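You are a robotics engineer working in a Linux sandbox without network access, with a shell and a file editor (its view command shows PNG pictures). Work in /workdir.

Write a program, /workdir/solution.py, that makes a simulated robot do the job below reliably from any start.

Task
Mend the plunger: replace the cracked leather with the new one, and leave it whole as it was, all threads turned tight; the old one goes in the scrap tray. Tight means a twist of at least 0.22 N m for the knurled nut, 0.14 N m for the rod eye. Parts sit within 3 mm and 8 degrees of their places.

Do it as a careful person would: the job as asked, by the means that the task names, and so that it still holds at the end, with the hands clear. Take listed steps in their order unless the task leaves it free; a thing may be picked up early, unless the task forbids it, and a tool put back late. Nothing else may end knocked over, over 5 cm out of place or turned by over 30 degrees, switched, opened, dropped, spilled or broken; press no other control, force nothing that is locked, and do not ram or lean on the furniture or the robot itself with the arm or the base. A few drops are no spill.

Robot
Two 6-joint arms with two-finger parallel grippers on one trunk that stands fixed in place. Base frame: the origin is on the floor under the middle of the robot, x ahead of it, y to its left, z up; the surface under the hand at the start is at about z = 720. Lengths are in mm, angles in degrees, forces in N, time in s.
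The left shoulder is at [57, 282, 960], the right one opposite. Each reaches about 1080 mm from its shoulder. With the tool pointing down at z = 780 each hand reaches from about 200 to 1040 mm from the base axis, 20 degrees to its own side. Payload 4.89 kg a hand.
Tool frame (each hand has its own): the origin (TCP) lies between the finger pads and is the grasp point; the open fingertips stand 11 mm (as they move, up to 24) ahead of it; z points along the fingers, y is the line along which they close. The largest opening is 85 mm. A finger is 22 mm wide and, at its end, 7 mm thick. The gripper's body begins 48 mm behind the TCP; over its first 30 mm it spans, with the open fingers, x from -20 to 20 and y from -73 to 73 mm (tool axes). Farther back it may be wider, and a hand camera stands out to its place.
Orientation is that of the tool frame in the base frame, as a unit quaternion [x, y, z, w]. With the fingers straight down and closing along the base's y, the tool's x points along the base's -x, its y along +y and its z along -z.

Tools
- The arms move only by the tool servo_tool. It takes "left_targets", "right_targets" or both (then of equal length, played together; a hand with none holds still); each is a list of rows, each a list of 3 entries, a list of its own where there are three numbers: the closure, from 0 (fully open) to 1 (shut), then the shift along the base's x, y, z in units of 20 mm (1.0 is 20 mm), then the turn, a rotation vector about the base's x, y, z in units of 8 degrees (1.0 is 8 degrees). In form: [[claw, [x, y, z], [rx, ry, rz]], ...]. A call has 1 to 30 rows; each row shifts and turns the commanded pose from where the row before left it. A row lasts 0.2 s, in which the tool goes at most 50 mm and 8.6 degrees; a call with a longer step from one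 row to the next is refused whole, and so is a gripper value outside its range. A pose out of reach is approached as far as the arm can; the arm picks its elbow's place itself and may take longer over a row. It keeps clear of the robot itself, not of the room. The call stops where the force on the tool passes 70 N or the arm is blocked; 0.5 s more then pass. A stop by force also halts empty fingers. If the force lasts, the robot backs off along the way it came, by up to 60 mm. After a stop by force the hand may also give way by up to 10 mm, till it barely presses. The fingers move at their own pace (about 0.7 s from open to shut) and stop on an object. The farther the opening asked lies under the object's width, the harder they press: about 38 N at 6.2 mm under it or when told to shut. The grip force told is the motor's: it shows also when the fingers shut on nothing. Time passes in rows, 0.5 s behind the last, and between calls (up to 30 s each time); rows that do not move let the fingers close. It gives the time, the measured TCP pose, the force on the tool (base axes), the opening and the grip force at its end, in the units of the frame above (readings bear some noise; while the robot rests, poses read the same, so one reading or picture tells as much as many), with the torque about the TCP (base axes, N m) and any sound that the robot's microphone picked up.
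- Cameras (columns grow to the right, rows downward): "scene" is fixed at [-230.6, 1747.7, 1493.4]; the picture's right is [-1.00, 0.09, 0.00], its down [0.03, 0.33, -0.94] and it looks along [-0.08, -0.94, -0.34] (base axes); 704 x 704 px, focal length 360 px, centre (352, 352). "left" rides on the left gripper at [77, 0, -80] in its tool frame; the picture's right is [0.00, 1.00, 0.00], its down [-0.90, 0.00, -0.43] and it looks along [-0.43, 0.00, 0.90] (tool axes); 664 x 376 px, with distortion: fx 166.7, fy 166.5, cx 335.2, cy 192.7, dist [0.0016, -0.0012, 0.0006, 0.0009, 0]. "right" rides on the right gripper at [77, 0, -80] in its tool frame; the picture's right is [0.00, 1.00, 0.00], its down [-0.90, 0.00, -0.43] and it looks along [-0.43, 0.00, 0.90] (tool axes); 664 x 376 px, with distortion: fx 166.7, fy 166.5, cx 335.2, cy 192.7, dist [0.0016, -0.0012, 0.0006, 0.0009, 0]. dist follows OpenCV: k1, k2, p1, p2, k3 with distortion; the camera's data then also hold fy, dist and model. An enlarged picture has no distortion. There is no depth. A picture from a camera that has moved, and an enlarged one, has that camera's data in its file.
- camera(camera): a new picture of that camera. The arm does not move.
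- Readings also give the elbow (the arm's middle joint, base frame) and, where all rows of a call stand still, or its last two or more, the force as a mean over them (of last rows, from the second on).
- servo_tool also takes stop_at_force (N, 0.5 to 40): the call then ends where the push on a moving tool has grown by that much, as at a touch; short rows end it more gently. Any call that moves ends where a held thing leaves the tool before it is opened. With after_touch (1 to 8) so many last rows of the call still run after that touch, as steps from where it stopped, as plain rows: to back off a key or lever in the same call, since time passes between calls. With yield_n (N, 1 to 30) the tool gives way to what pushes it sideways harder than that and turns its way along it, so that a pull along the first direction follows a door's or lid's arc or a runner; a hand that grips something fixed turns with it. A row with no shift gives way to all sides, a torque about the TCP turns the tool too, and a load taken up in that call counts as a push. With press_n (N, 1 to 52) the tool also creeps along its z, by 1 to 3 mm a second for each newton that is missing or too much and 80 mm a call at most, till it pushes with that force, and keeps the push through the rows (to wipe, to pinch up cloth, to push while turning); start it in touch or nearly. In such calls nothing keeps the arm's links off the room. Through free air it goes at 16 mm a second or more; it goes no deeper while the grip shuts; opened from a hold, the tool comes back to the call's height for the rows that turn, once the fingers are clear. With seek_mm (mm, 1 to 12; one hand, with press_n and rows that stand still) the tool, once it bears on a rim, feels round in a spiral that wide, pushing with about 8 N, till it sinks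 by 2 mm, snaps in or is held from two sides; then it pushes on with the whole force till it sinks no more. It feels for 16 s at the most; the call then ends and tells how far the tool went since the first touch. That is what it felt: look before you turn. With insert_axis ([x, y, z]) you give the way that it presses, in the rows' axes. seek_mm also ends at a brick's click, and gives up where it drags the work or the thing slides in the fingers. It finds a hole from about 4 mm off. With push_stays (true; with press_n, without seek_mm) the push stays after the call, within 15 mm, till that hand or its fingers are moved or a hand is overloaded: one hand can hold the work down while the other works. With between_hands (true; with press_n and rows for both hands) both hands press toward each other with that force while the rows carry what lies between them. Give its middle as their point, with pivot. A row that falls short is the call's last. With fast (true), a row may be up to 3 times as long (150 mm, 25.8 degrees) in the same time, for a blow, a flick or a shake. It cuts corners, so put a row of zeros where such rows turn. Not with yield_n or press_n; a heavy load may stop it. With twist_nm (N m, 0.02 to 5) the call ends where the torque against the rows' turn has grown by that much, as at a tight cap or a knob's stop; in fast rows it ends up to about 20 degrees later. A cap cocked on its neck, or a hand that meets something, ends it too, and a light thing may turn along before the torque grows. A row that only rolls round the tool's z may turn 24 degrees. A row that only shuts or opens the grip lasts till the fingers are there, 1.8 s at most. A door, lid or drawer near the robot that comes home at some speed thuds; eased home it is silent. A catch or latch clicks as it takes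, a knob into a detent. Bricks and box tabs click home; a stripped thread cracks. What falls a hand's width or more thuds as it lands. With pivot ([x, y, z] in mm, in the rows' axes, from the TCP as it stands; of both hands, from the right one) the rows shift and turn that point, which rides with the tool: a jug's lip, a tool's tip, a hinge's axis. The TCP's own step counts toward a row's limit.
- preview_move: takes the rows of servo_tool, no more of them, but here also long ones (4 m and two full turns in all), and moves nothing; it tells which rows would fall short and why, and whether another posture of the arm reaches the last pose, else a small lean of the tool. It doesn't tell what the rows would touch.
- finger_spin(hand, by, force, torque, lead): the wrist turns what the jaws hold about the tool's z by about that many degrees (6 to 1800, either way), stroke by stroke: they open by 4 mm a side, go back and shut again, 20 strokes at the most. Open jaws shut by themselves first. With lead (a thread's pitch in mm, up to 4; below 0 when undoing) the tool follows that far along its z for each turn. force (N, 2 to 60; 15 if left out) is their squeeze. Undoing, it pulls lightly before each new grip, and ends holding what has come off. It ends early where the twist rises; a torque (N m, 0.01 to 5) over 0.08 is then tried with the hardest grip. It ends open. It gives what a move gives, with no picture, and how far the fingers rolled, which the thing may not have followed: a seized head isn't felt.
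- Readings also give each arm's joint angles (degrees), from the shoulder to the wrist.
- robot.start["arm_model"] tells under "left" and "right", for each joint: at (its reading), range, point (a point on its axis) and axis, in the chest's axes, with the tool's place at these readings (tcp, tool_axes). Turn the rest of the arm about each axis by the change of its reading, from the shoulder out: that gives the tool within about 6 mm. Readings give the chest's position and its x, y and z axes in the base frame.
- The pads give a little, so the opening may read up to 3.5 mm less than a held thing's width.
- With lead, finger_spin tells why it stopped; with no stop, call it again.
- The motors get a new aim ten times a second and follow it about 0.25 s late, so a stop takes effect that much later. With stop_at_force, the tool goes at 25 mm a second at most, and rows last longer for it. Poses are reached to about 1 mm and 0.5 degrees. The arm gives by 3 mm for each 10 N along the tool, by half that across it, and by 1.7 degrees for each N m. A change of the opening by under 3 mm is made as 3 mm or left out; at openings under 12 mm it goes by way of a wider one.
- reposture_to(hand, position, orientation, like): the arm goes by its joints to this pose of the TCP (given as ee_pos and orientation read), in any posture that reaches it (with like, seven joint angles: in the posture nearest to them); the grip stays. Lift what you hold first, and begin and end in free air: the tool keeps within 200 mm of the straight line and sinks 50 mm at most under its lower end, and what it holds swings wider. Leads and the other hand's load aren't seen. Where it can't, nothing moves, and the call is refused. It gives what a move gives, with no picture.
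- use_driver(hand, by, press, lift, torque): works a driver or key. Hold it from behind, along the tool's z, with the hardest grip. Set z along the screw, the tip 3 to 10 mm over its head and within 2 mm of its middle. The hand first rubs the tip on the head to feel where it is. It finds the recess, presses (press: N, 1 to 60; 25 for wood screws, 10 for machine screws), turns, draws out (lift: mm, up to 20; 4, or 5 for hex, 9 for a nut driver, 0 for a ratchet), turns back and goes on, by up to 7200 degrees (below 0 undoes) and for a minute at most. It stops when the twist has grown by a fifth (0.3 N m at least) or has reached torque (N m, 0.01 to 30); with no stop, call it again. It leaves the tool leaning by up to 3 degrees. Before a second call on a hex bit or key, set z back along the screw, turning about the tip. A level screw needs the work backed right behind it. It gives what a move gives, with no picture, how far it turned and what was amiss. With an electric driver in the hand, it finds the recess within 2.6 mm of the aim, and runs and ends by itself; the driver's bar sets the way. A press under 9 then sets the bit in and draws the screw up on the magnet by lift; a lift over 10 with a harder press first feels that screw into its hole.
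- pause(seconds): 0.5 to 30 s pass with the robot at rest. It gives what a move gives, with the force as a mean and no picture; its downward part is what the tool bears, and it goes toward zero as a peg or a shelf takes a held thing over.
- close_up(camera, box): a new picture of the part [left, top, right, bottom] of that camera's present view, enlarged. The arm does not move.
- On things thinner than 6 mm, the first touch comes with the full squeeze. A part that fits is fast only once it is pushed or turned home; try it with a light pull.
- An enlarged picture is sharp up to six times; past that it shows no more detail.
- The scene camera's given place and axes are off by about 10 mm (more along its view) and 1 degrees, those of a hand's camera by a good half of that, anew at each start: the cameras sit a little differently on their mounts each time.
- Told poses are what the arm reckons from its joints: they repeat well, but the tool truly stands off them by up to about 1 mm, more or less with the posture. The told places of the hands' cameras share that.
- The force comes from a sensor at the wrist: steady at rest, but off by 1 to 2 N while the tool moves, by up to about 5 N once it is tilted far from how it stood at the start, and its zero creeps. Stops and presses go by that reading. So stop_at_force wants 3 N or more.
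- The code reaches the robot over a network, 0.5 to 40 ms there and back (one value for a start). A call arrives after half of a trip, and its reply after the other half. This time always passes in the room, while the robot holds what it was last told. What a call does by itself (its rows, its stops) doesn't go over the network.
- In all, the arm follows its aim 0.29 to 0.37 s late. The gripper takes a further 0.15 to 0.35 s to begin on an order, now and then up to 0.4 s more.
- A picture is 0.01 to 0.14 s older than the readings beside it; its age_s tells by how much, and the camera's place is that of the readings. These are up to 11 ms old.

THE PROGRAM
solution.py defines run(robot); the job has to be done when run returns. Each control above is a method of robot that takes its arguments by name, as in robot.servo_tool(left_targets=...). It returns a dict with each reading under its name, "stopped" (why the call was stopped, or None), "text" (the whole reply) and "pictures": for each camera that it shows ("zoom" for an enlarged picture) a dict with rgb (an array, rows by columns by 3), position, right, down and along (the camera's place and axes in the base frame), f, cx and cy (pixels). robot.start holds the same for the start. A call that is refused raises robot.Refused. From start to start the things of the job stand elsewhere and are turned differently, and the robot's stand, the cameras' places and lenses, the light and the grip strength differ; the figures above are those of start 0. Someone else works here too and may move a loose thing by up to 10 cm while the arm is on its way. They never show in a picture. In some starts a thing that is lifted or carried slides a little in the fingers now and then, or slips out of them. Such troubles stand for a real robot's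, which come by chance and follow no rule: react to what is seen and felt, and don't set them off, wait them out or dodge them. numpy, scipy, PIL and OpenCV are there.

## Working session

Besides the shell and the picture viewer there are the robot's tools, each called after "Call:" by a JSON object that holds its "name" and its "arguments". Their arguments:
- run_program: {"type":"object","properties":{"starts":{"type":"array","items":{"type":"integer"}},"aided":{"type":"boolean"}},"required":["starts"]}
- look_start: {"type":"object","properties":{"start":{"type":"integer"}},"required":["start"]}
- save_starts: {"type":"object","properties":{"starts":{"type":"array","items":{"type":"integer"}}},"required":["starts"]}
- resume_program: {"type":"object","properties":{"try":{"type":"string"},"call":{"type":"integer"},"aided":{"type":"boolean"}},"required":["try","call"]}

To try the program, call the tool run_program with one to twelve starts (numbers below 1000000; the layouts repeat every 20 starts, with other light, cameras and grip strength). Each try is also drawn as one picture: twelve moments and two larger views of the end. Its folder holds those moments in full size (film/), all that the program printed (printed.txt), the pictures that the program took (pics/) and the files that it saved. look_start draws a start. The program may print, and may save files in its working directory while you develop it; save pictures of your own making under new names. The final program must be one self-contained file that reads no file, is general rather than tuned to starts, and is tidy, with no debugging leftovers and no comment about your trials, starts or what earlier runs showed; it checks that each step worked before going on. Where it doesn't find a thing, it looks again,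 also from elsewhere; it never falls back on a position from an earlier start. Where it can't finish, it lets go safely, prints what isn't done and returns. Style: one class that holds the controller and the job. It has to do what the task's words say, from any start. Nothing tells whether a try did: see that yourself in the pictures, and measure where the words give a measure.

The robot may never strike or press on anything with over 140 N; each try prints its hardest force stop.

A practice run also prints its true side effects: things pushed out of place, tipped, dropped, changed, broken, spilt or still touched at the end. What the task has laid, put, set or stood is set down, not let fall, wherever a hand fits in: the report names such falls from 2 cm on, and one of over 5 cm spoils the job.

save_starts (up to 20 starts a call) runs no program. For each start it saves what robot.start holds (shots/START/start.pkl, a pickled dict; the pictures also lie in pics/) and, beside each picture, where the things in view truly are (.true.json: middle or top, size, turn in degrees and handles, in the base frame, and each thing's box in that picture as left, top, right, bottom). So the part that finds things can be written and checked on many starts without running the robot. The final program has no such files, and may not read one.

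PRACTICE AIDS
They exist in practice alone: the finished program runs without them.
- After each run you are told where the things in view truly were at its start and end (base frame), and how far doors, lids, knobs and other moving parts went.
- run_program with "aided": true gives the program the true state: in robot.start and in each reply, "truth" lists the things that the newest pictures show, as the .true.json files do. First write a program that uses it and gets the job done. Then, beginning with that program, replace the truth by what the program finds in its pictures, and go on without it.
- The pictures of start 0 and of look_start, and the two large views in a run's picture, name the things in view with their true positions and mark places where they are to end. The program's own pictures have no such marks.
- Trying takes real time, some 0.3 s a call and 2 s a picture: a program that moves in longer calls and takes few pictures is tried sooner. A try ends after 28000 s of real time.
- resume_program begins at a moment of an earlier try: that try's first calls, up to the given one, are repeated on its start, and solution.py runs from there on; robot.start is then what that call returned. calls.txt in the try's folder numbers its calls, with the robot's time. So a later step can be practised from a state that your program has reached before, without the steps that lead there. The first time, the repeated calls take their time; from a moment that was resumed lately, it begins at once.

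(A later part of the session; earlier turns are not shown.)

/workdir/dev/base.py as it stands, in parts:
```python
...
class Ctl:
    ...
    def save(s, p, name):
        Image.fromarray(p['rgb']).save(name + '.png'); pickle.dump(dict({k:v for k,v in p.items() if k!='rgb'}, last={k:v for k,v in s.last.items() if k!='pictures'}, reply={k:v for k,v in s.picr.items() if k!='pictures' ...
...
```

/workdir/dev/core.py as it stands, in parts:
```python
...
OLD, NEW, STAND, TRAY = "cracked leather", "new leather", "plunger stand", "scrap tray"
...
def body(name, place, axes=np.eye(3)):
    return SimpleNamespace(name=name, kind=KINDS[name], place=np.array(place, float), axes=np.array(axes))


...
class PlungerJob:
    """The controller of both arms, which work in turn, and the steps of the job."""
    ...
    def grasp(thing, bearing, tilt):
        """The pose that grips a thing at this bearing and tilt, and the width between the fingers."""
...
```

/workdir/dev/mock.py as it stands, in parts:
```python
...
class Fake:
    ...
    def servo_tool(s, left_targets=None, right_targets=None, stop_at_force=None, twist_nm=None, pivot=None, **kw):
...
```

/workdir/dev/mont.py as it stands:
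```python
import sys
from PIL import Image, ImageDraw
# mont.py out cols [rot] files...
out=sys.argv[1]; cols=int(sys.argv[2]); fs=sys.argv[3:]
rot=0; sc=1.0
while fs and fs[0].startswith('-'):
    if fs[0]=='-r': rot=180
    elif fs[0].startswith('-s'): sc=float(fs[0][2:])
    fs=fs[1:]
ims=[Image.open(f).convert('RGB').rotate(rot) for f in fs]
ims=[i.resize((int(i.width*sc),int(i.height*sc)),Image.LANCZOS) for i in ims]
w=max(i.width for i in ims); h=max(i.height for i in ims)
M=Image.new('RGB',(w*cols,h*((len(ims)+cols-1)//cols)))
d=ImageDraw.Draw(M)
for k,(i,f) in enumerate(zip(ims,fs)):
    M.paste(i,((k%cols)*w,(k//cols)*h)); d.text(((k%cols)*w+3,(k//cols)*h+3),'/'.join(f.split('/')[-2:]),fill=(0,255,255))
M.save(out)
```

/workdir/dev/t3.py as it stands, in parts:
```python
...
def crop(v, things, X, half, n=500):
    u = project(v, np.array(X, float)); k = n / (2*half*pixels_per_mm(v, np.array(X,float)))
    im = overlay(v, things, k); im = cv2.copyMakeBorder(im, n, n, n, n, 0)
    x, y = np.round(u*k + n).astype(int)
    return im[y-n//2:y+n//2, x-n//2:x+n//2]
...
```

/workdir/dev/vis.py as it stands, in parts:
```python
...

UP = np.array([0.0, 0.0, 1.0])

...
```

```bash
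cd /workdir && python3 - <<'E'
from PIL import Image
import glob
fs=['runs/020_start159/ov_%03d_calibrate_stand.jpg'%k for k in (119,121)]
ims=[Image.open(f) for f in fs]; print([i.size for i in ims])
import re
calls=[l.split() for l in open('runs/020_start159/calls.txt')]
print([c for c in calls if 730<float(c[1])<750 and c[3]!='servo_tool'])
E
ls runs/020_start159/pics | grep -E '^(4[5-9]).*zoom.png' | tr '\n' ' '
```

```text
[(664, 377), (664, 377)]
[['440', '731.0', 's', 'camera'], ['441', '731.1', 's', 'close_up'], ['443', '734.6', 's', 'camera'], ['444', '734.7', 's', 'close_up'], ['446', '741.1', 's', 'camera'], ['447', '741.1', 's', 'close_up'], ['449', '744.9', 's', 'camera'], ['450', '744.9', 's', 'close_up'], ['452', '747.6', 's', 'close_up'], ['453', '747.8', 's', 'camera']]
450_zoom.png 453_zoom.png 460_zoom.png 491_zoom.png 494_zoom.png 497_zoom.png 
```

```bash
cd /workdir && ls runs/020_start159/pics | grep -E '^(4[3-5]).*zoom.png' | tr '\n' ' '; python3 dev/mont.py /tmp/m.png 2 -r -s1.4 $(ls runs/020_start159/pics/4[45]*zoom.png | head -4)
```

```text
436_zoom.png 438_zoom.png 446_zoom.png 450_zoom.png 453_zoom.png 
```

View /tmp/m.png

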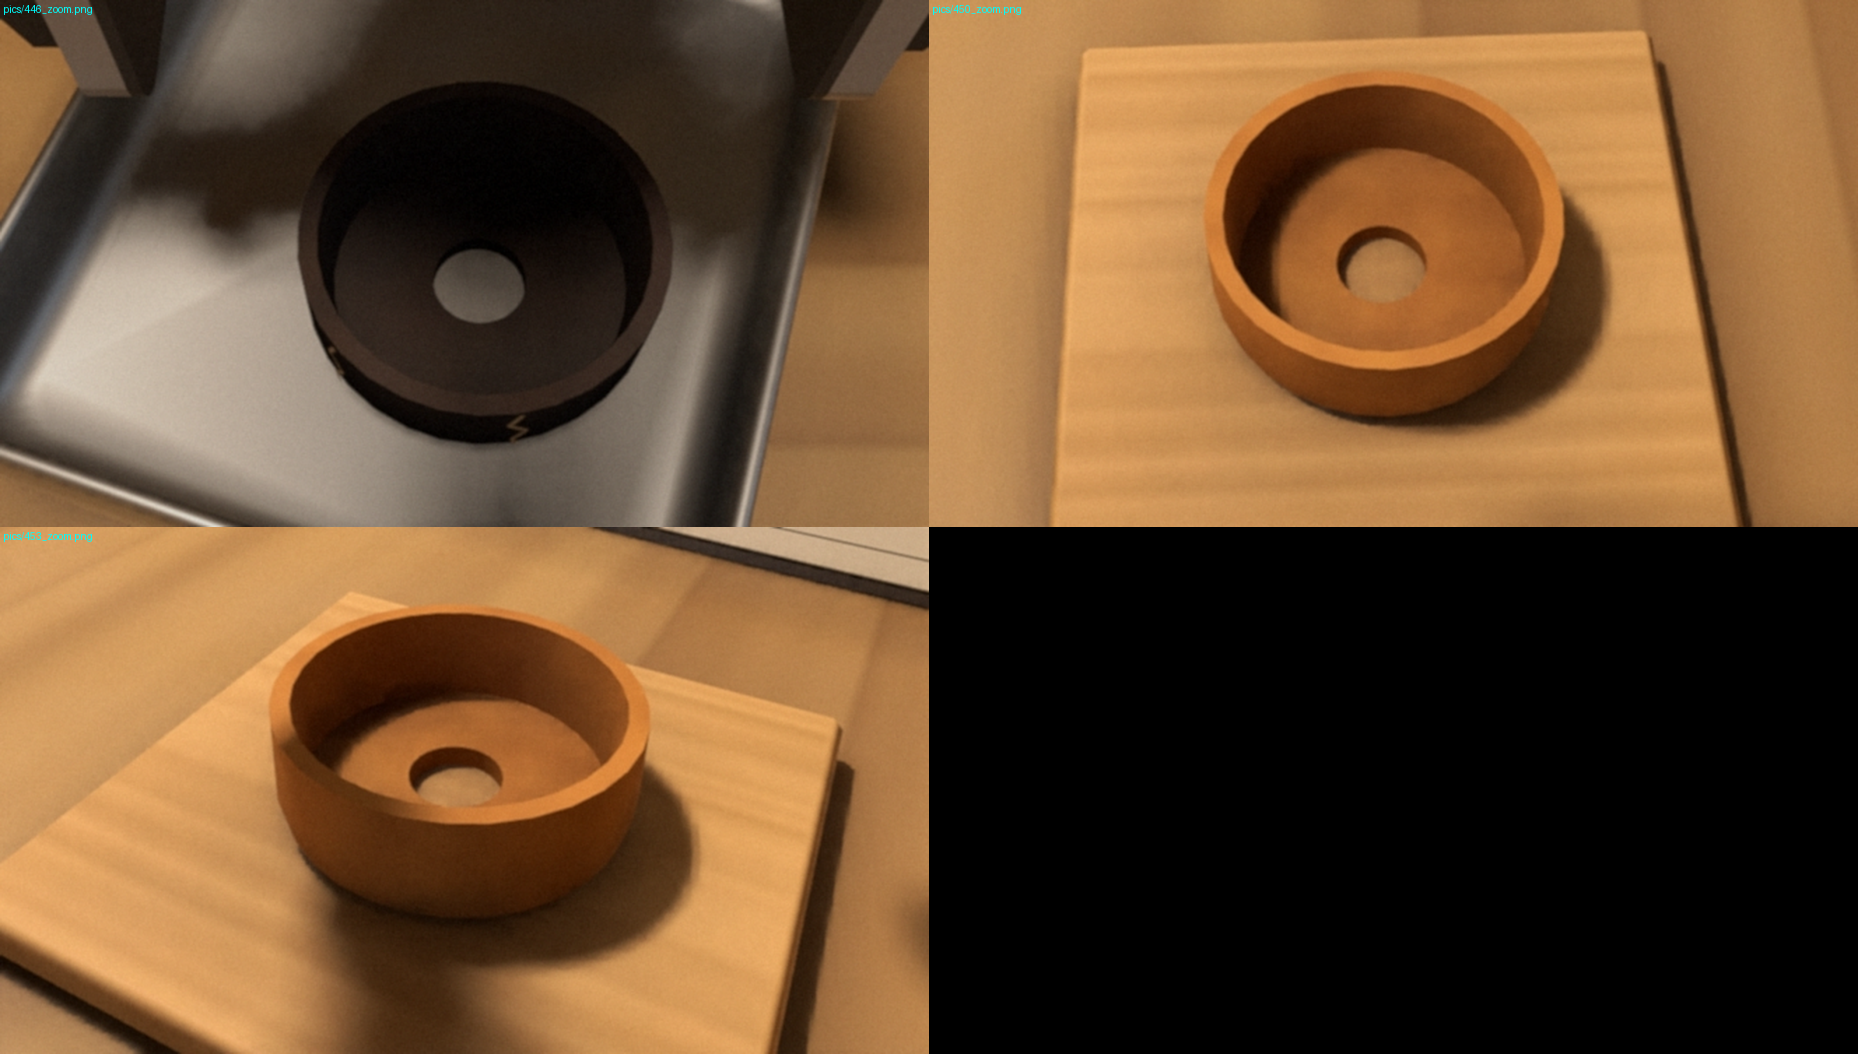

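```bash
cd /workdir && python3 - <<'E'
from PIL import Image
M=Image.new('RGB',(1600,1000))
for k,n in enumerate((494,502,554,567)):
    i=Image.open('runs/020_start159/pics/%d_zoom.png'%n).convert('RGB').rotate(180)
    w,h=i.size; M.paste(i.crop((w//2-75,0,w//2+75,376)).resize((400,1000),Image.LANCZOS),(400*k,0))
M.save('/tmp/m.png')
E
```

```text
(no output)
```

View /tmp/m.png

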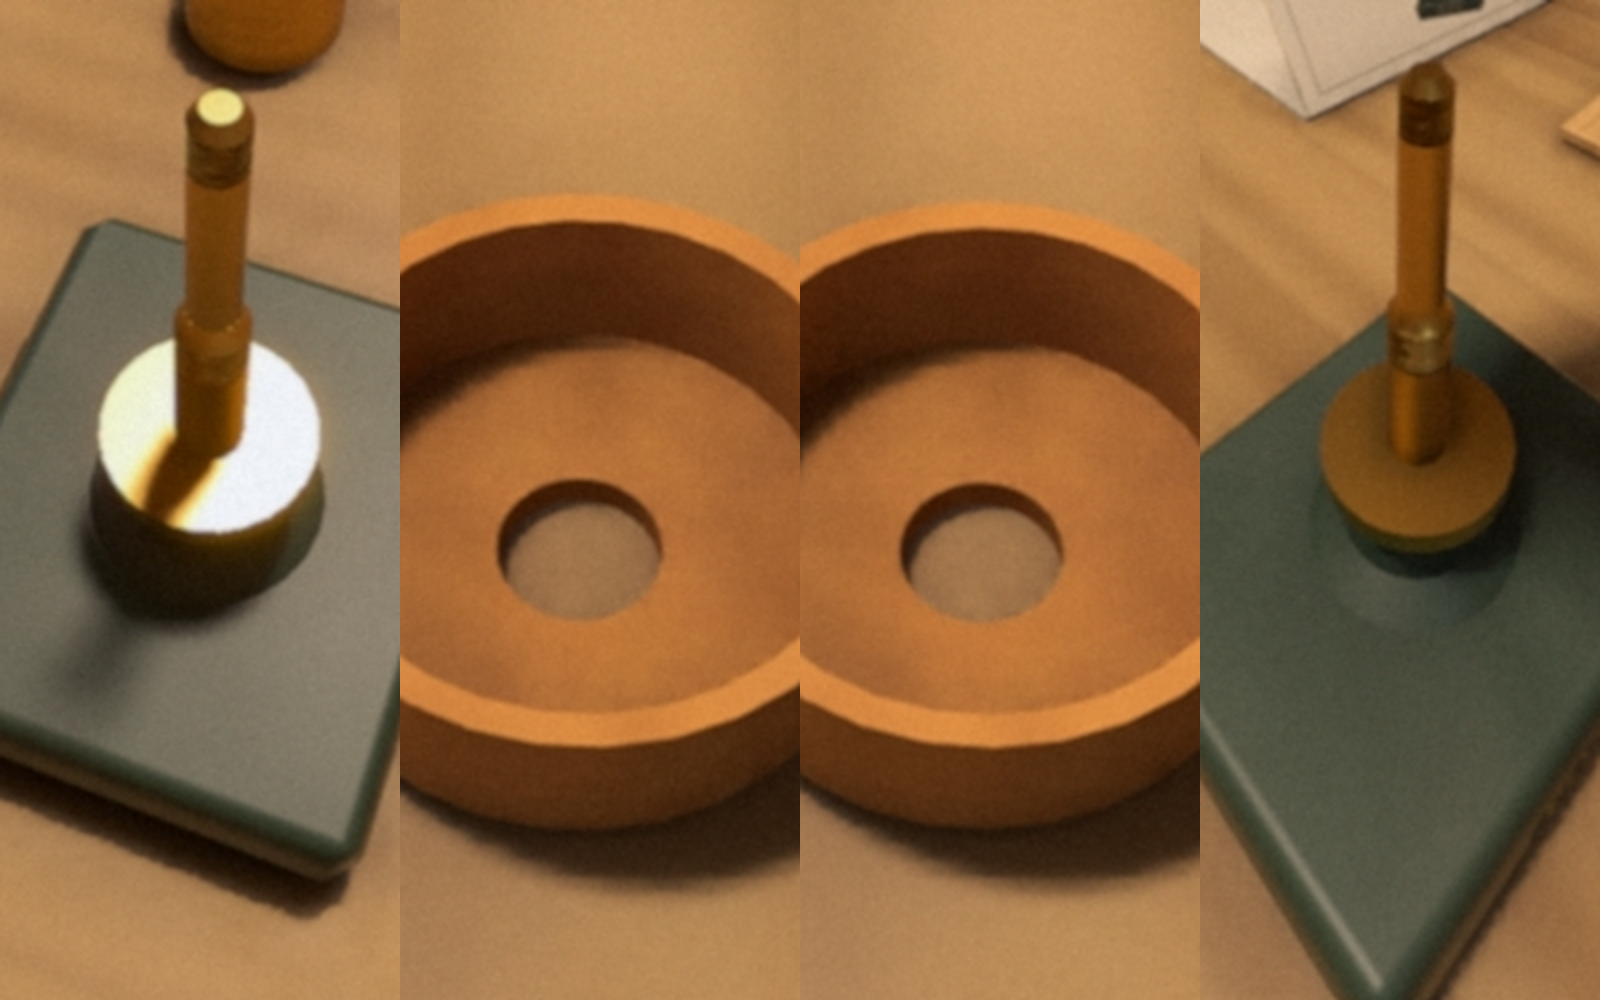

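```bash
cd /workdir && grep -n 'seek' runs/014_start5/solution.py | head; for f in runs/01[34]*/log.txt; do echo $f; grep -B1 -A1 -h 'put>lower\|lower>send\|>seek\|seek>' $f | cut -c1-330 | sed 's/op .*H err/ H/;s/\[0.0, 0.0, /[/' ; done | head -90
```

```text
1211:            self.send([np.zeros(6)] * 3, press_n=6, seek_mm=6, insert_axis=[0, 0, -1])
runs/013_start0/log.txt
 433.7   fit check_hold new leather 0.74 moved [-1.6, -0.3, 0.9] err [-2.7, -0.1, 0.5] slant 0.2/0 
 440.7     put>lower r 3 [0.0, 0.0, 0.0, 0.0] -> [643.2, -19.4, 798.4, -0.5, -35.1] F [-0.8, 0.2, -0.4] M [0.02, -0.14, -0.03] op 52.1 stopped in row 3 (right hand): it sank and bears again, or is held from two sides; the commanded pose is now the measured one
 441.6     put>lower r 1 [3.5, 0.0, 0.0, 0.0] -> [643.1, -19.5, 802.0, -0.5, -35.1] F [-0.6, 0.4, -0.7] M [-0.03, -0.12, -0.04] op 52.1 
 443.2     lower>sink r 10 [-14.6, 0.0, 0.0, 0.0] -> [643.6, -19.3, 798.3, -0.5, -35.2] F [-0.2, -0.2, 0.2] M [0.05, -0.08, 0.0] op 52.1 stopped in row 6 (right hand): the force on the tool changed by as much as was asked; the commanded pose now lies on the row's line, as far along as the tool got
--
 647.5   fit check_hold valve disc 0.87 moved [-1.0, -0.6, 2.2] err [-1.7, -0.4, 1.7] slant 0.5/0 
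 656.9     put>lower r 3 [0.0, 0.0, 0.0, 0.0] -> [649.4, -20.8, 845.7, -0.6, -0.1] F [0.6, 0.5, 0.1] M [0.02, -0.01, -0.02] op 43.7 stopped in row 3 (right hand): it sank and bears again, or is held from two sides; the commanded pose is now the measured one
 657.7     put>lower r 1 [3.5, 0.0, 0.0, 0.0] -> [649.3, -20.7, 849.5, -0.6, -0.2] F [-0.1, -0.2, 0.0] M [0.06, -0.04, -0.03] op 43.7 
 659.4     lower>sink r 10 [-14.8, 0.0, 0.0, 0.0] -> [649.3, -20.7, 845.7, -0.6, -0.1] F [0.4, -0.4, 0.4] M [0.09, -0.03, -0.01] op 43.7 stopped in row 6 (right hand): the force on the tool changed by as much as was asked; the commanded pose now lies on the row's line, as far along as the tool got
runs/013_start18/log.txt
 439.6   fit check_hold new leather 0.66 moved [1.3, 0.3, 0.5] err [1.1, 0.8, -0.7] slant 0.5/1 
 444.2     put>lower l 3 [0.0, 0.0, 0.0, 0.0] -> [694.4, 30.4, 797.6, 0.3, -35.7] F [0.1, -0.1, 0.8] M [0.02, 0.09, 0.02] op 53.2 stopped in row 3 (left hand): it sank and bears again, or is held from two sides; the commanded pose is now the measured one
 445.1     put>lower l 1 [3.5, 0.0, 0.0, 0.0] -> [694.5, 30.6, 800.4, 0.3, -35.9] F [0.2, -0.0, -0.6] M [-0.02, 0.0, -0.02] op 53.2 
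 446.8     lower>sink l 9 [-13.0, 0.0, 0.0, 0.0] -> [694.8, 30.4, 797.5, 0.4, -35.9] F [0.5, -0.2, 0.7] M [0.0, 0.03, 0.01] op 53.2 stopped in row 6 (left hand): the force on the tool changed by as much as was asked; the commanded pose now lies on the row's line, as far along as the tool got
runs/013_start3/log.txt
 413.6   fit check_hold new leather 0.72 moved [-0.3, 0.2, 0.2] err [0.3, 0.8, 0.7] slant 0.5/1 
 420.0     put>lower r 3 [0.0, 0.0, 0.0, 0.0] -> [749.9, 65.2, 798.6, 90.2, -34.7] F [0.4, -0.1, 0.7] M [-0.05, 0.01, 0.02] op 53.6 stopped in row 3 (right hand): it sank and bears again, or is held from two sides; the commanded pose is now the measured one
 420.8     put>lower r 1 [3.5, 0.0, 0.0, 0.0] -> [750.1, 65.2, 801.7, 90.2, -34.7] F [0.1, 0.1, -0.9] M [-0.02, -0.08, -0.04] op 53.6 
 422.3     lower>sink r 11 [-15.1, 0.0, 0.0, 0.0] -> [750.2, 65.1, 798.3, 90.2, -34.7] F [0.2, 0.0, 0.6] M [-0.02, 0.04, 0.04] op 53.6 stopped in row 5 (right hand): the force on the tool changed by as much as was asked; the commanded pose now lies on the row's line, as far along as the tool got
runs/013_start7/log.txt
 403.5   fit check_hold new leather 0.73 moved [-0.6, -0.5, 0.8] err [-0.9, -0.7, 0.9] slant 0.1/0 
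 411.3     put>lower r 3 [0.0, 0.0, 0.0, 0.0] -> [695.5, -169.8, 798.5, -0.4, -35.5] F [0.1, -0.2, 0.4] M [0.01, 0.06, -0.01] op 53.0 stopped in row 3 (right hand): it sank and bears again, or is held from two sides; the commanded pose is now the measured one
 412.1     put>lower r 1 [3.5, 0.0, 0.0, 0.0] -> [695.4, -169.5, 802.1, -0.4, -35.6] F [0.0, 0.3, -0.7] M [-0.03, -0.05, -0.06] op 53.0 
 413.6     lower>sink r 11 [-15.1, 0.0, 0.0, 0.0] -> [695.8, -169.8, 798.7, -0.4, -35.6] F [0.3, 0.3, 0.2] M [-0.01, 0.03, -0.03] op 53.0 stopped in row 5 (right hand): the force on the tool changed by as much as was asked; the commanded pose now lies on the row's line, as far along as the tool got
runs/014_start11/log.txt
runs/014_start12/log.txt
 451.0   fit check_hold new leather 0.69 moved [0.3, 0.2, 0.0] err [1.0, -1.1, 2.7] slant 0.4/4 
 458.1     put>lower r 3 [0.0, 0.0, 0.0, 0.0] -> [653.1, -81.6, 797.6, -75.1, 52.8] F [0.5, 0.3, 0.2] M [-0.07, 0.03, 0.05]  H [0.6, -1.3, 3.1] slant 0.2/1 yaw -121.0 stopped in row 3 (right hand): it sank and bears again, or is held from two sides; the com
 458.9     put>lower r 1 [3.5, 0.0, 0.0, 0.0] -> [653.0, -81.7, 800.8, -75.1, 52.8] F [0.3, 0.2, -0.4] M [-0.02, 0.02, 0.01]  H [0.5, -1.4, 2.3] slant 0.2/1 yaw -121.0 
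 460.4     lower>sink r 13 [-18.2, 0.0, 0.0, 0.0] -> [653.2, -81.5, 797.4, -75.1, 52.8] F [0.4, 0.4, 0.9] M [-0.1, 0.03, 0.05]  H [0.7, -1.2, 2.9] slant 0.2/1 yaw -121.0 stopped in row 5 (right hand): the force on the tool changed by as much as was asked; the 
--
 508.6   fit check_hold follower ring 0.75 moved [-0.2, 1.7, 0.6] err [-0.1, 1.8, 0.6] slant 1.1/2 
 525.5     put>lower r 3 [0.0, 0.0, 0.0, 0.0] -> [646.2, -62.2, 818.9, -75.4, -36.4] F [-3.8, 2.8, 0.4] M [-0.11, 0.04, -0.03]  H [-0.2, 0.2, -0.8] slant 1.1/1 yaw -90.0 stopped in row 3 (right hand): the force on the tool passed its limit at 70 N (the reading
 526.3     put>lower r 1 [3.5, 0.0, 0.0, 0.0] -> [645.7, -62.6, 822.6, -75.6, -36.2] F [-0.1, 1.3, -2.7] M [0.0, 0.01, -0.02]  H [0.3, -0.1, -1.1] slant 0.9/1 yaw -90.0 
 527.8     lower>sink r 10 [-14.5, 0.0, 0.0, 0.0] -> [645.8, -62.4, 818.9, -75.6, -36.2] F [0.1, 1.0, -2.7] M [-0.02, 0.02, -0.02]  H [0.4, 0.1, -0.8] slant 0.9/1 yaw -90.0 stopped in row 5 (right hand): the force on the tool changed by as much as was asked; the 
runs/014_start13/log.txt
 444.7   fit check_hold new leather 0.72 moved [-1.2, 0.2, 0.8] err [-0.4, 0.1, 0.7] slant 0.6/1 
 451.5     put>lower r 3 [0.0, 0.0, 0.0, 0.0] -> [645.7, -20.2, 798.9, -0.8, -35.6] F [0.3, 0.8, -0.6] M [0.0, -0.08, -0.02]  H [1.0, -0.3, -0.1] slant 0.3/0 yaw -81.0 stopped in row 3 (right hand): it sank and bears again, or is held from two sides; the com
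 452.4     put>lower r 1 [3.5, 0.0, 0.0, 0.0] -> [645.9, -20.3, 802.6, -0.8, -35.6] F [-0.6, -0.3, -1.4] M [0.08, -0.17, 0.04]  H [1.2, -0.4, -0.4] slant 0.3/0 yaw -81.0 
 453.9     lower>sink r 11 [-15.5, 0.0, 0.0, 0.0] -> [645.8, -20.2, 798.9, -0.7, -35.6] F [-0.3, 0.0, -0.1] M [0.01, -0.09, 0.02]  H [1.1, -0.2, -0.1] slant 0.3/0 yaw -81.0 stopped in row 5 (right hand): the force on the tool changed by as much as was asked; the 
runs/014_start14/log.txt
 454.2   fit check_hold new leather 0.69 moved [-0.0, -0.7, 0.1] err [0.0, -1.7, 0.6] slant 0.5/1 
 459.8     put>lower r 3 [0.0, 0.0, 0.0, 0.0] -> [749.8, 63.5, 799.5, 89.8, -35.5] F [0.6, -0.3, 1.2] M [0.01, 0.04, 0.05]  H [-0.1, -1.3, -0.1] slant 0.5/0 yaw 80.0 stopped in row 3 (right hand): it sank and bears again, or is held from two sides; the com
 460.7     put>lower r 1 [3.5, 0.0, 0.0, 0.0] -> [749.9, 63.3, 802.4, 89.8, -35.5] F [0.3, -1.0, -0.9] M [0.16, 0.02, 0.0]  H [0.0, -1.5, -0.2] slant 0.5/0 yaw 80.0 
 462.3     lower>sink r 10 [-14.6, 0.0, 0.0, 0.0] -> [749.8, 63.5, 799.6, 89.8, -35.5] F [0.9, -0.8, 0.0] M [0.15, 0.07, 0.07]  H [-0.1, -1.3, 0.0] slant 0.5/0 yaw 80.0 stopped in row 5 (right hand): the force on the tool changed by as much as was asked; the 
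--
 686.9   fit check_hold valve disc 0.84 moved [-1.6, -0.2, 2.2] err [-1.4, -0.5, 2.2] slant 0.8/1 
 711.6     put>lower r 3 [0.0, 0.0, 0.0, 0.0] -> [750.1, 70.1, 846.2, -0.8, -0.5] F [3.3, -0.1, 5.6] M [0.15, -0.05, -0.05]  H [0.2, -0.1, -0.7] slant 0.8/0 yaw 94.0 
 712.6     put>lower r 1 [3.5, 0.0, 0.0, 0.0] -> [748.9, 69.8, 847.1, -0.8, 0.1] F [0.2, -0.5, -1.3] M [0.04, -0.05, 0.0]  H [-0.2, -0.4, -0.8] slant 0.9/0 yaw 94.0 
 713.8     lower>sink r 8 [-12.0, 0.0, 0.0, 0.0] -> [749.0, 69.7, 846.0, -0.8, 0.1] F [-0.9, -0.2, -0.1] M [0.01, -0.13, -0.01]  H [-0.1, -0.5, -0.9] slant 0.9/0 yaw 94.0 stopped in row 3 (right hand): the force on the tool changed by as much as was asked; the 
--
 744.2   fit check_hold valve weight 0.87 moved [0.1, -0.4, 0.8] err [-1.1, -0.6, 0.3] slant 0.6/1 
 757.0     put>lower r 3 [0.0, 0.0, 0.0, 0.0] -> [749.0, 70.4, 858.5, 0.1, -0.6] F [1.1, -0.2, 0.5] M [0.0, -0.03, -0.02]  H [-0.5, 0.3, -0.9] slant 0.7/0 yaw 91.0 stopped in row 3 (right hand): it sank and bears again, or is held from two sides; the com
 757.9     put>lower r 1 [3.5, 0.0, 0.0, 0.0] -> [748.5, 70.1, 861.6, -0.0, -0.6] F [0.1, 0.0, -1.2] M [0.0, 0.0, -0.03]  H [-1.0, 0.0, -0.8] slant 0.7/0 yaw 91.0 
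 759.5     lower>sink r 10 [-14.0, 0.0, 0.0, 0.0] -> [748.8, 70.2, 858.6, -0.0, -0.6] F [-0.3, -0.2, 0.3] M [0.04, -0.04, 0.0]  H [-0.7, 0.1, -0.8] slant 0.7/0 yaw 91.0 stopped in row 5 (right hand): the force on the tool changed by as much as was asked; the 
runs/014_start5/log.txt
 429.1   fit check_hold new leather 0.71 moved [-3.0, -0.5, -1.0] err [-2.2, 0.3, 0.9] slant 3.2/3 
 434.3     put>lower r 3 [0.0, 0.0, 0.0, 0.0] -> [695.4, -120.0, 800.1, -0.2, -35.7] F [0.0, 0.8, 0.5] M [-0.07, -0.04, -0.05]  H [-2.8, -0.6, 0.2] slant 3.4/0 yaw -75.0 stopped in row 3 (right hand): it sank and bears again, or is held from two sides; the com
 435.2     put>lower r 1 [3.5, 0.0, 0.0, 0.0] -> [695.4, -120.0, 803.2, -0.2, -35.6] F [0.2, 0.5, -0.9] M [-0.01, -0.03, -0.06]  H [-2.8, -0.6, 0.3] slant 3.3/0 yaw -75.0 
 436.8     lower>sink r 10 [-13.9, 0.0, 0.0, 0.0] -> [695.4, -119.9, 799.9, -0.2, -35.7] F [-0.3, -0.2, 0.4] M [0.06, -0.07, 0.02]  H [-2.8, -0.5, 0.0] slant 3.4/0 yaw -75.0 stopped in row 5 (right hand): the force on the tool changed by as much as was asked; the 
runs/014_start6/log.txt
 428.6   fit check_hold new leather 0.71 moved [-2.8, -0.5, 0.8] err [-4.3, -0.4, 0.3] slant 0.5/1 
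 436.9     put>lower r 3 [0.0, 0.0, 0.0, 0.0] -> [643.9, 29.7, 798.7, -0.1, -35.7] F [0.7, -0.3, 1.2] M [0.03, 0.0, 0.0]  H [-1.1, -0.4, -0.4] slant 0.5/0 yaw -104.0 stopped in row 3 (right hand): it sank and bears again, or is held from two sides; the com
 437.8     put>lower r 1 [3.5, 0.0, 0.0, 0.0] -> [643.9, 29.8, 802.2, -0.1, -35.7] F [0.1, -0.1, -0.2] M [0.02, 0.01, 0.02]  H [-1.1, -0.3, 0.1] slant 0.5/0 yaw -104.0 
 439.4     lower>sink r 10 [-14.9, 0.0, 0.0, 0.0] -> [644.1, 29.8, 798.9, -0.1, -35.7] F [0.1, -0.3, 0.6] M [0.04, -0.02, 0.01]  H [-0.9, -0.3, -0.2] slant 0.5/0 yaw -104.0 stopped in row 5 (right hand): the force on the tool changed by as much as was asked; the 
--
 662.7   fit check_hold valve disc 0.87 moved [-1.7, -0.4, 1.7] err [-1.8, -0.2, 1.9] slant 0.4/0 
 684.5     put>lower r 3 [0.0, 0.0, 0.0, 0.0] -> [648.8, 30.4, 846.3, 0.0, 0.0] F [-0.5, 2.1, 6.0] M [-0.05, -0.01, 0.0]  H [-0.3, 0.5, -0.6] slant 0.0/0 yaw -90.0 
 685.5     put>lower r 1 [3.5, 0.0, 0.0, 0.0] -> [648.9, 29.4, 846.2, 0.0, 0.0] F [0.1, 1.1, -0.1] M [-0.0, 0.02, 0.0]  H [-0.2, 0.5, -0.7] slant 0.0/0 yaw -90.0 
 686.7     lower>sink r 8 [-12.0, 0.0, 0.0, 0.0] -> [649.0, 29.4, 846.2, 0.0, 0.0] F [0.2, 0.4, 0.4] M [-0.0, 0.01, 0.01]  H [-0.1, 0.5, -0.7] slant 0.0/0 yaw -90.0 stopped in row 3 (right hand): the force on the tool changed by as much as was asked; the 
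runs/014_start8/log.txt
runs/014_start9/log.txt
 413.5   fit check_hold new leather 0.73 moved [-1.4, -0.3, 0.2] err [-1.4, 0.2, 0.2] slant 1.0/1 
 420.3     put>lower r 3 [0.0, 0.0, 0.0, 0.0] -> [645.6, -119.5, 799.3, -0.1, -35.9] F [0.2, -0.3, -0.7] M [0.04, -0.03, 0.04]  H [-0.4, 0.5, 0.1] slant 0.5/0 yaw -109.0 stopped in row 3 (right hand): it sank and bears again, or is held from two sides; the com
 421.1     put>lower r 1 [3.5, 0.0, 0.0, 0.0] -> [645.7, -119.6, 801.9, -0.1, -35.9] F [-0.3, -0.1, -0.7] M [0.01, -0.08, 0.0]  H [-0.3, 0.4, -0.3] slant 0.5/0 yaw -109.0 
 422.6     lower>sink r 10 [-14.5, 0.0, 0.0, 0.0] -> [645.8, -119.8, 798.9, -0.1, -35.9] F [0.0, -0.1, 0.1] M [0.02, -0.04, 0.0]  H [-0.2, 0.2, -0.3] slant 0.5/0 yaw -109.0 stopped in row 5 (right hand): the force on the tool changed by as much as was asked; the 
--
 452.9   fit check_hold follower ring 0.84 moved [-1.1, -0.3, 0.3] err [-1.0, 0.5, 0.4] slant 0.7/1 
 461.0     put>lower r 3 [0.0, 0.0, 0.0, 0.0] -> [643.2, -120.2, 820.7, -0.4, -35.5] F [0.6, 1.1, -2.4] M [-0.05, -0.04, -0.02]  H [-0.4, 0.8, -0.1] slant 0.4/0 yaw -98.0 stopped in row 3 (right hand): it sank and bears again, or is held from two sides; the com
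 461.8     put>lower r 1 [3.5, 0.0, 0.0, 0.0] -> [643.5, -120.3, 824.0, -0.5, -35.6] F [0.1, 0.0, -2.6] M [0.0, -0.01, -0.01]  H [-0.0, 0.7, -0.7] slant 0.5/0 yaw -98.0 
 463.4     lower>sink r 11 [-15.1, 0.0, 0.0, 0.0] -> [643.4, -120.2, 820.7, -0.4, -35.5] F [-0.3, 0.4, -2.6] M [-0.01, -0.04, 0.0]  H [-0.2, 0.8, -0.1] slant 0.4/0 yaw -98.0 stopped in row 5 (right hand): the force on the tool changed by as much as was asked; the 
```

```bash
cd /workdir && awk '$2>468 && $2<476' runs/020_start157/calls.txt; awk '($2>686 && $2<692) || ($2>770 && $2<777)' runs/020_start159/calls.txt
cat > solution.py <<'E'
import numpy as np
def run(robot):
    claw = 1 - 49 / 85
    def show(tag, r):
        print(tag, r["t"], r["right_ee_pos"], r["right_ft_force"], r["right_opening"], [(t["centre"], t["tilt"]) for t in r.get("truth") or [] if t["name"] in ("new leather", "plunger stand")], (r["stopped"] or "")[:40]); return r
    def send(tag, path, **k):
        return show(tag, robot.servo_tool(right_targets=[[claw, (np.array(s) / 20).tolist(), [0, 0, 0]] for s in path], **k))
    z0 = show("start", robot.start)["right_ee_pos"][2]
    send("down", [[0, 0, -3]] + [[0, 0, 0]])
    for radius in (1, 2, 3):
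        a = np.radians(np.arange(0, 361, 30)); c = radius * np.c_[np.cos(a), np.sin(a), 0 * a]
        r = send("circle %s" % radius, np.diff(np.vstack([[0, 0, 0], c, [0, 0, 0]]), axis=0))
        if r["right_ee_pos"][2] < z0 - 1.5: break
    send("sink", [[0, 0, -3]] * 14, stop_at_force=3.5)
E
```

```text
254 469.5 s servo_tool
255 470.4 s servo_tool
256 472.7 s servo_tool
257 473.9 s servo_tool
258 474.8 s servo_tool
415 688.7 s servo_tool
416 689.5 s servo_tool
417 691.4 s servo_tool
466 773.6 s servo_tool
467 774.5 s servo_tool
468 776.2 s servo_tool
```

Call:
{"name": "resume_program", "arguments": {"try": "020_start159", "call": 415, "aided": true}}

```text
start 159: the program ran to its end; ended at 696 s after 3 calls; force stops 0; side effects: plunger leather is still touched; picture: runs/021_start159/film.png
truly, at the start (base frame, mm): new leather middle [679.0, -354.0, 740.0], turned -87.0 degrees; follower ring middle [650.0, -120.0, 794.0], turned -90.0 degrees; valve disc middle [650.0, -120.0, 829.0], turned -90.0 degrees; valve weight middle [650.0, -120.0, 844.0], turned -90.0 degrees; rod eye middle [650.0, -120.0, 887.0], turned -90.0 degrees; cracked leather middle [650.0, -120.0, 785.0], turned -90.0 degrees; scrap tin top [689.0, 215.0, 724.0], turned -109.0 degrees
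truly, at the end (base frame, mm): new leather middle [650.0, -121.0, 785.0], turned -87.0 degrees; follower ring middle [609.0, 40.0, 735.0], turned -91.0 degrees; valve disc middle [510.0, -20.0, 726.0], turned -90.0 degrees; valve weight middle [510.0, -220.0, 729.0], turned -90.0 degrees; rod eye middle [510.0, -120.0, 745.0], turned 165.0 degrees; cracked leather middle [677.0, 233.0, 734.0], turned -160.0 degrees; scrap tin top [685.0, 216.0, 724.0], turned -108.0 degrees; plunger stand middle [650.0, -120.0, 797.0], turned -90.0 degrees; leather board middle [679.0, -354.0, 725.0], turned -87.0 degrees; scrap tray middle [685.0, 216.0, 732.0], turned -108.0 degrees; pump leaflet middle [906.0, -440.0, 853.0], turned -92.0 degrees
start 688.7 [646.2, -122.9, 829.0] [1.7, 1.5, 0.6] 53.2 [([651.0, -120.0, 815.0], 0), ([650.0, -120.0, 797.0], 0)] stopped in row 26 (right hand): the forc
down 689.7 [645.9, -123.2, 828.9] [1.7, 2.2, 6.3] 53.2 [([650.0, -120.0, 815.0], 0), ([650.0, -120.0, 797.0], 0)] 
circle 1 693.2 [646.0, -123.5, 826.1] [1.0, 1.4, 0.4] 58.0 [([650.0, -121.0, 813.0], 0), ([650.0, -120.0, 797.0], 0)] 
sink 696.1 [646.2, -123.2, 798.3] [1.5, 1.0, 1.2] 58.0 [([650.0, -121.0, 785.0], 0), ([650.0, -120.0, 797.0], 0)] stopped in row 12 (right hand): the forc
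```

```bash
cd /workdir && python3 - <<'E'
import sys; sys.path.insert(0,'dev')
from core import *
t=body(NEW,[679,-354,730.]); print([round(PlungerJob.grasp(t,b,-35)[1],3) for b in (29.8,-74.68,106.85,0,10,20)])
E
sed -i 's/claw = 1 - 49 \/ 85/claw = 1 - 48.6 \/ 85/; s/r\["right_opening"\],/r["right_opening"], r["right_finger_force"],/' solution.py
```

```text
[np.float64(57.947), np.float64(57.913), np.float64(57.95), np.float64(57.938), np.float64(57.95), np.float64(57.952)]
```

Call:
{"name": "resume_program", "arguments": {"try": "020_start159", "call": 415, "aided": true}}

```text
start 159: the program ran to its end; ended at 696 s after 3 calls; force stops 0; side effects: plunger leather is still touched; picture: runs/022_start159/film.png
truly, at the start (base frame, mm): new leather middle [679.0, -354.0, 740.0], turned -87.0 degrees; follower ring middle [650.0, -120.0, 794.0], turned -90.0 degrees; valve disc middle [650.0, -120.0, 829.0], turned -90.0 degrees; valve weight middle [650.0, -120.0, 844.0], turned -90.0 degrees; rod eye middle [650.0, -120.0, 887.0], turned -90.0 degrees; cracked leather middle [650.0, -120.0, 785.0], turned -90.0 degrees; scrap tin top [689.0, 215.0, 724.0], turned -109.0 degrees
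truly, at the end (base frame, mm): new leather middle [650.0, -121.0, 785.0], turned -87.0 degrees; follower ring middle [609.0, 40.0, 735.0], turned -91.0 degrees; valve disc middle [510.0, -20.0, 726.0], turned -90.0 degrees; valve weight middle [510.0, -220.0, 729.0], turned -90.0 degrees; knurled nut middle [411.0, -160.0, 727.0], turned 60.0 degrees; rod eye middle [510.0, -120.0, 745.0], turned 165.0 degrees; cracked leather middle [677.0, 233.0, 734.0], turned -160.0 degrees; scrap tin top [685.0, 216.0, 724.0], turned -108.0 degrees; plunger stand middle [650.0, -120.0, 797.0], turned -90.0 degrees; leather board middle [679.0, -354.0, 725.0], turned -87.0 degrees; scrap tray middle [685.0, 216.0, 732.0], turned -108.0 degrees; pump leaflet middle [906.0, -440.0, 853.0], turned -92.0 degrees
start 688.7 [646.2, -122.9, 829.0] [1.7, 1.5, 0.6] 53.2 18.0 [([651.0, -120.0, 815.0], 0), ([650.0, -120.0, 797.0], 0)] stopped in row 26 (right hand): the forc
down 689.7 [645.9, -123.2, 828.9] [1.7, 2.2, 6.3] 53.2 19.1 [([650.0, -120.0, 815.0], 0), ([650.0, -120.0, 797.0], 0)] 
circle 1 693.2 [646.0, -123.5, 826.1] [1.0, 1.4, 0.4] 58.0 35.1 [([650.0, -121.0, 813.0], 0), ([650.0, -120.0, 797.0], 0)] 
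sink 696.1 [646.2, -123.2, 798.3] [1.5, 1.0, 1.2] 58.0 34.7 [([650.0, -121.0, 785.0], 0), ([650.0, -120.0, 797.0], 0)] stopped in row 12 (right hand): the forc
```

Call:
{"name": "resume_program", "arguments": {"try": "020_start157", "call": 257, "aided": true}}

```text
start 157: the program ran to its end; ended at 485 s after 4 calls; force stops 0; side effects: plunger leather is still touched; picture: runs/023_start157/film.png
truly, at the start (base frame, mm): new leather middle [675.0, -266.0, 740.0], turned -66.0 degrees; follower ring middle [650.0, -20.0, 794.0], turned -90.0 degrees; valve disc middle [650.0, -20.0, 829.0], turned -90.0 degrees; valve weight middle [650.0, -20.0, 844.0], turned -90.0 degrees; rod eye middle [650.0, -20.0, 887.0], turned -90.0 degrees; cracked leather middle [650.0, -20.0, 785.0], turned -90.0 degrees; scrap tin top [731.0, 309.0, 724.0], turned -102.0 degrees; leather board middle [675.0, -266.0, 725.0], turned -66.0 degrees; plunger stand middle [650.0, -20.0, 797.0], turned -90.0 degrees; pump leaflet middle [911.0, -322.0, 853.0], turned -93.0 degrees
truly, at the end (base frame, mm): new leather middle [650.0, -20.0, 785.0], turned -66.0 degrees; follower ring middle [610.0, 140.0, 735.0], turned -90.0 degrees; valve disc middle [510.0, 79.0, 726.0], turned -89.0 degrees; valve weight middle [511.0, -121.0, 729.0], turned -89.0 degrees; knurled nut middle [411.0, 0.0, 727.0], turned 69.0 degrees; rod eye middle [510.0, -20.0, 745.0], turned -180.0 degrees; cracked leather middle [730.0, 309.0, 734.0], turned 50.0 degrees; scrap tin top [731.0, 309.0, 724.0], turned -102.0 degrees; plunger stand middle [650.0, -20.0, 797.0], turned -90.0 degrees; leather board middle [675.0, -266.0, 725.0], turned -66.0 degrees; butter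 board middle [575.0, 45.0, 541.0], turned -90.0 degrees; scrap tray middle [731.0, 309.0, 732.0], turned -102.0 degrees; pump leaflet middle [911.0, -322.0, 853.0], turned -93.0 degrees; mould side middle [550.0, 290.0, 562.0], turned -90.0 degrees; low-eyed cage half middle [595.0, -102.0, 387.0], turned -90.0 degrees; mould wall board middle [575.0, 290.0, 525.0], turned -90.0 degrees
truly, parts that move: cream market box left back ear turns from 90 (shut) to 0 (open) degrees: 0 at the start, 0 to 0 on the way, 0 at the end; cream market box left lid wing turns from 90 (shut) to 0 (open) degrees: 0 at the start, 0 to 0 on the way, 0 at the end; cream market box back wall turns from 90 (shut) to 0 (open) degrees: -0 at the start, -0 to -0 on the way, -0 at the end; cream market box lid turns from 90 (shut) to 0 (open) degrees: 0 at the start, 0 to 0 on the way, 0 at the end
start 473.9 [651.6, -25.4, 829.4] [2.0, 0.8, 0.8] 52.8 18.5 [([650.0, -19.0, 815.0], 1), ([650.0, -20.0, 797.0], 0)] stopped in row 3 (right hand): the force
down 475.0 [651.6, -25.4, 829.3] [0.6, 0.6, 7.0] 52.8 19.7 [([650.0, -19.0, 815.0], 1), ([650.0, -20.0, 797.0], 0)] 
circle 1 478.5 [651.9, -25.8, 829.3] [0.1, 0.9, 7.2] 52.8 19.3 [([650.0, -19.0, 815.0], 1), ([650.0, -20.0, 797.0], 0)] 
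circle 2 482.0 [651.5, -25.7, 826.4] [1.2, 0.4, -0.5] 52.4 19.0 [([650.0, -19.0, 812.0], 1), ([650.0, -20.0, 797.0], 0)] 
sink 484.9 [651.5, -25.7, 799.1] [1.6, 0.5, -0.4] 52.4 18.7 [([650.0, -20.0, 785.0], 0), ([650.0, -20.0, 797.0], 0)] stopped in row 11 (right hand): the forc
```

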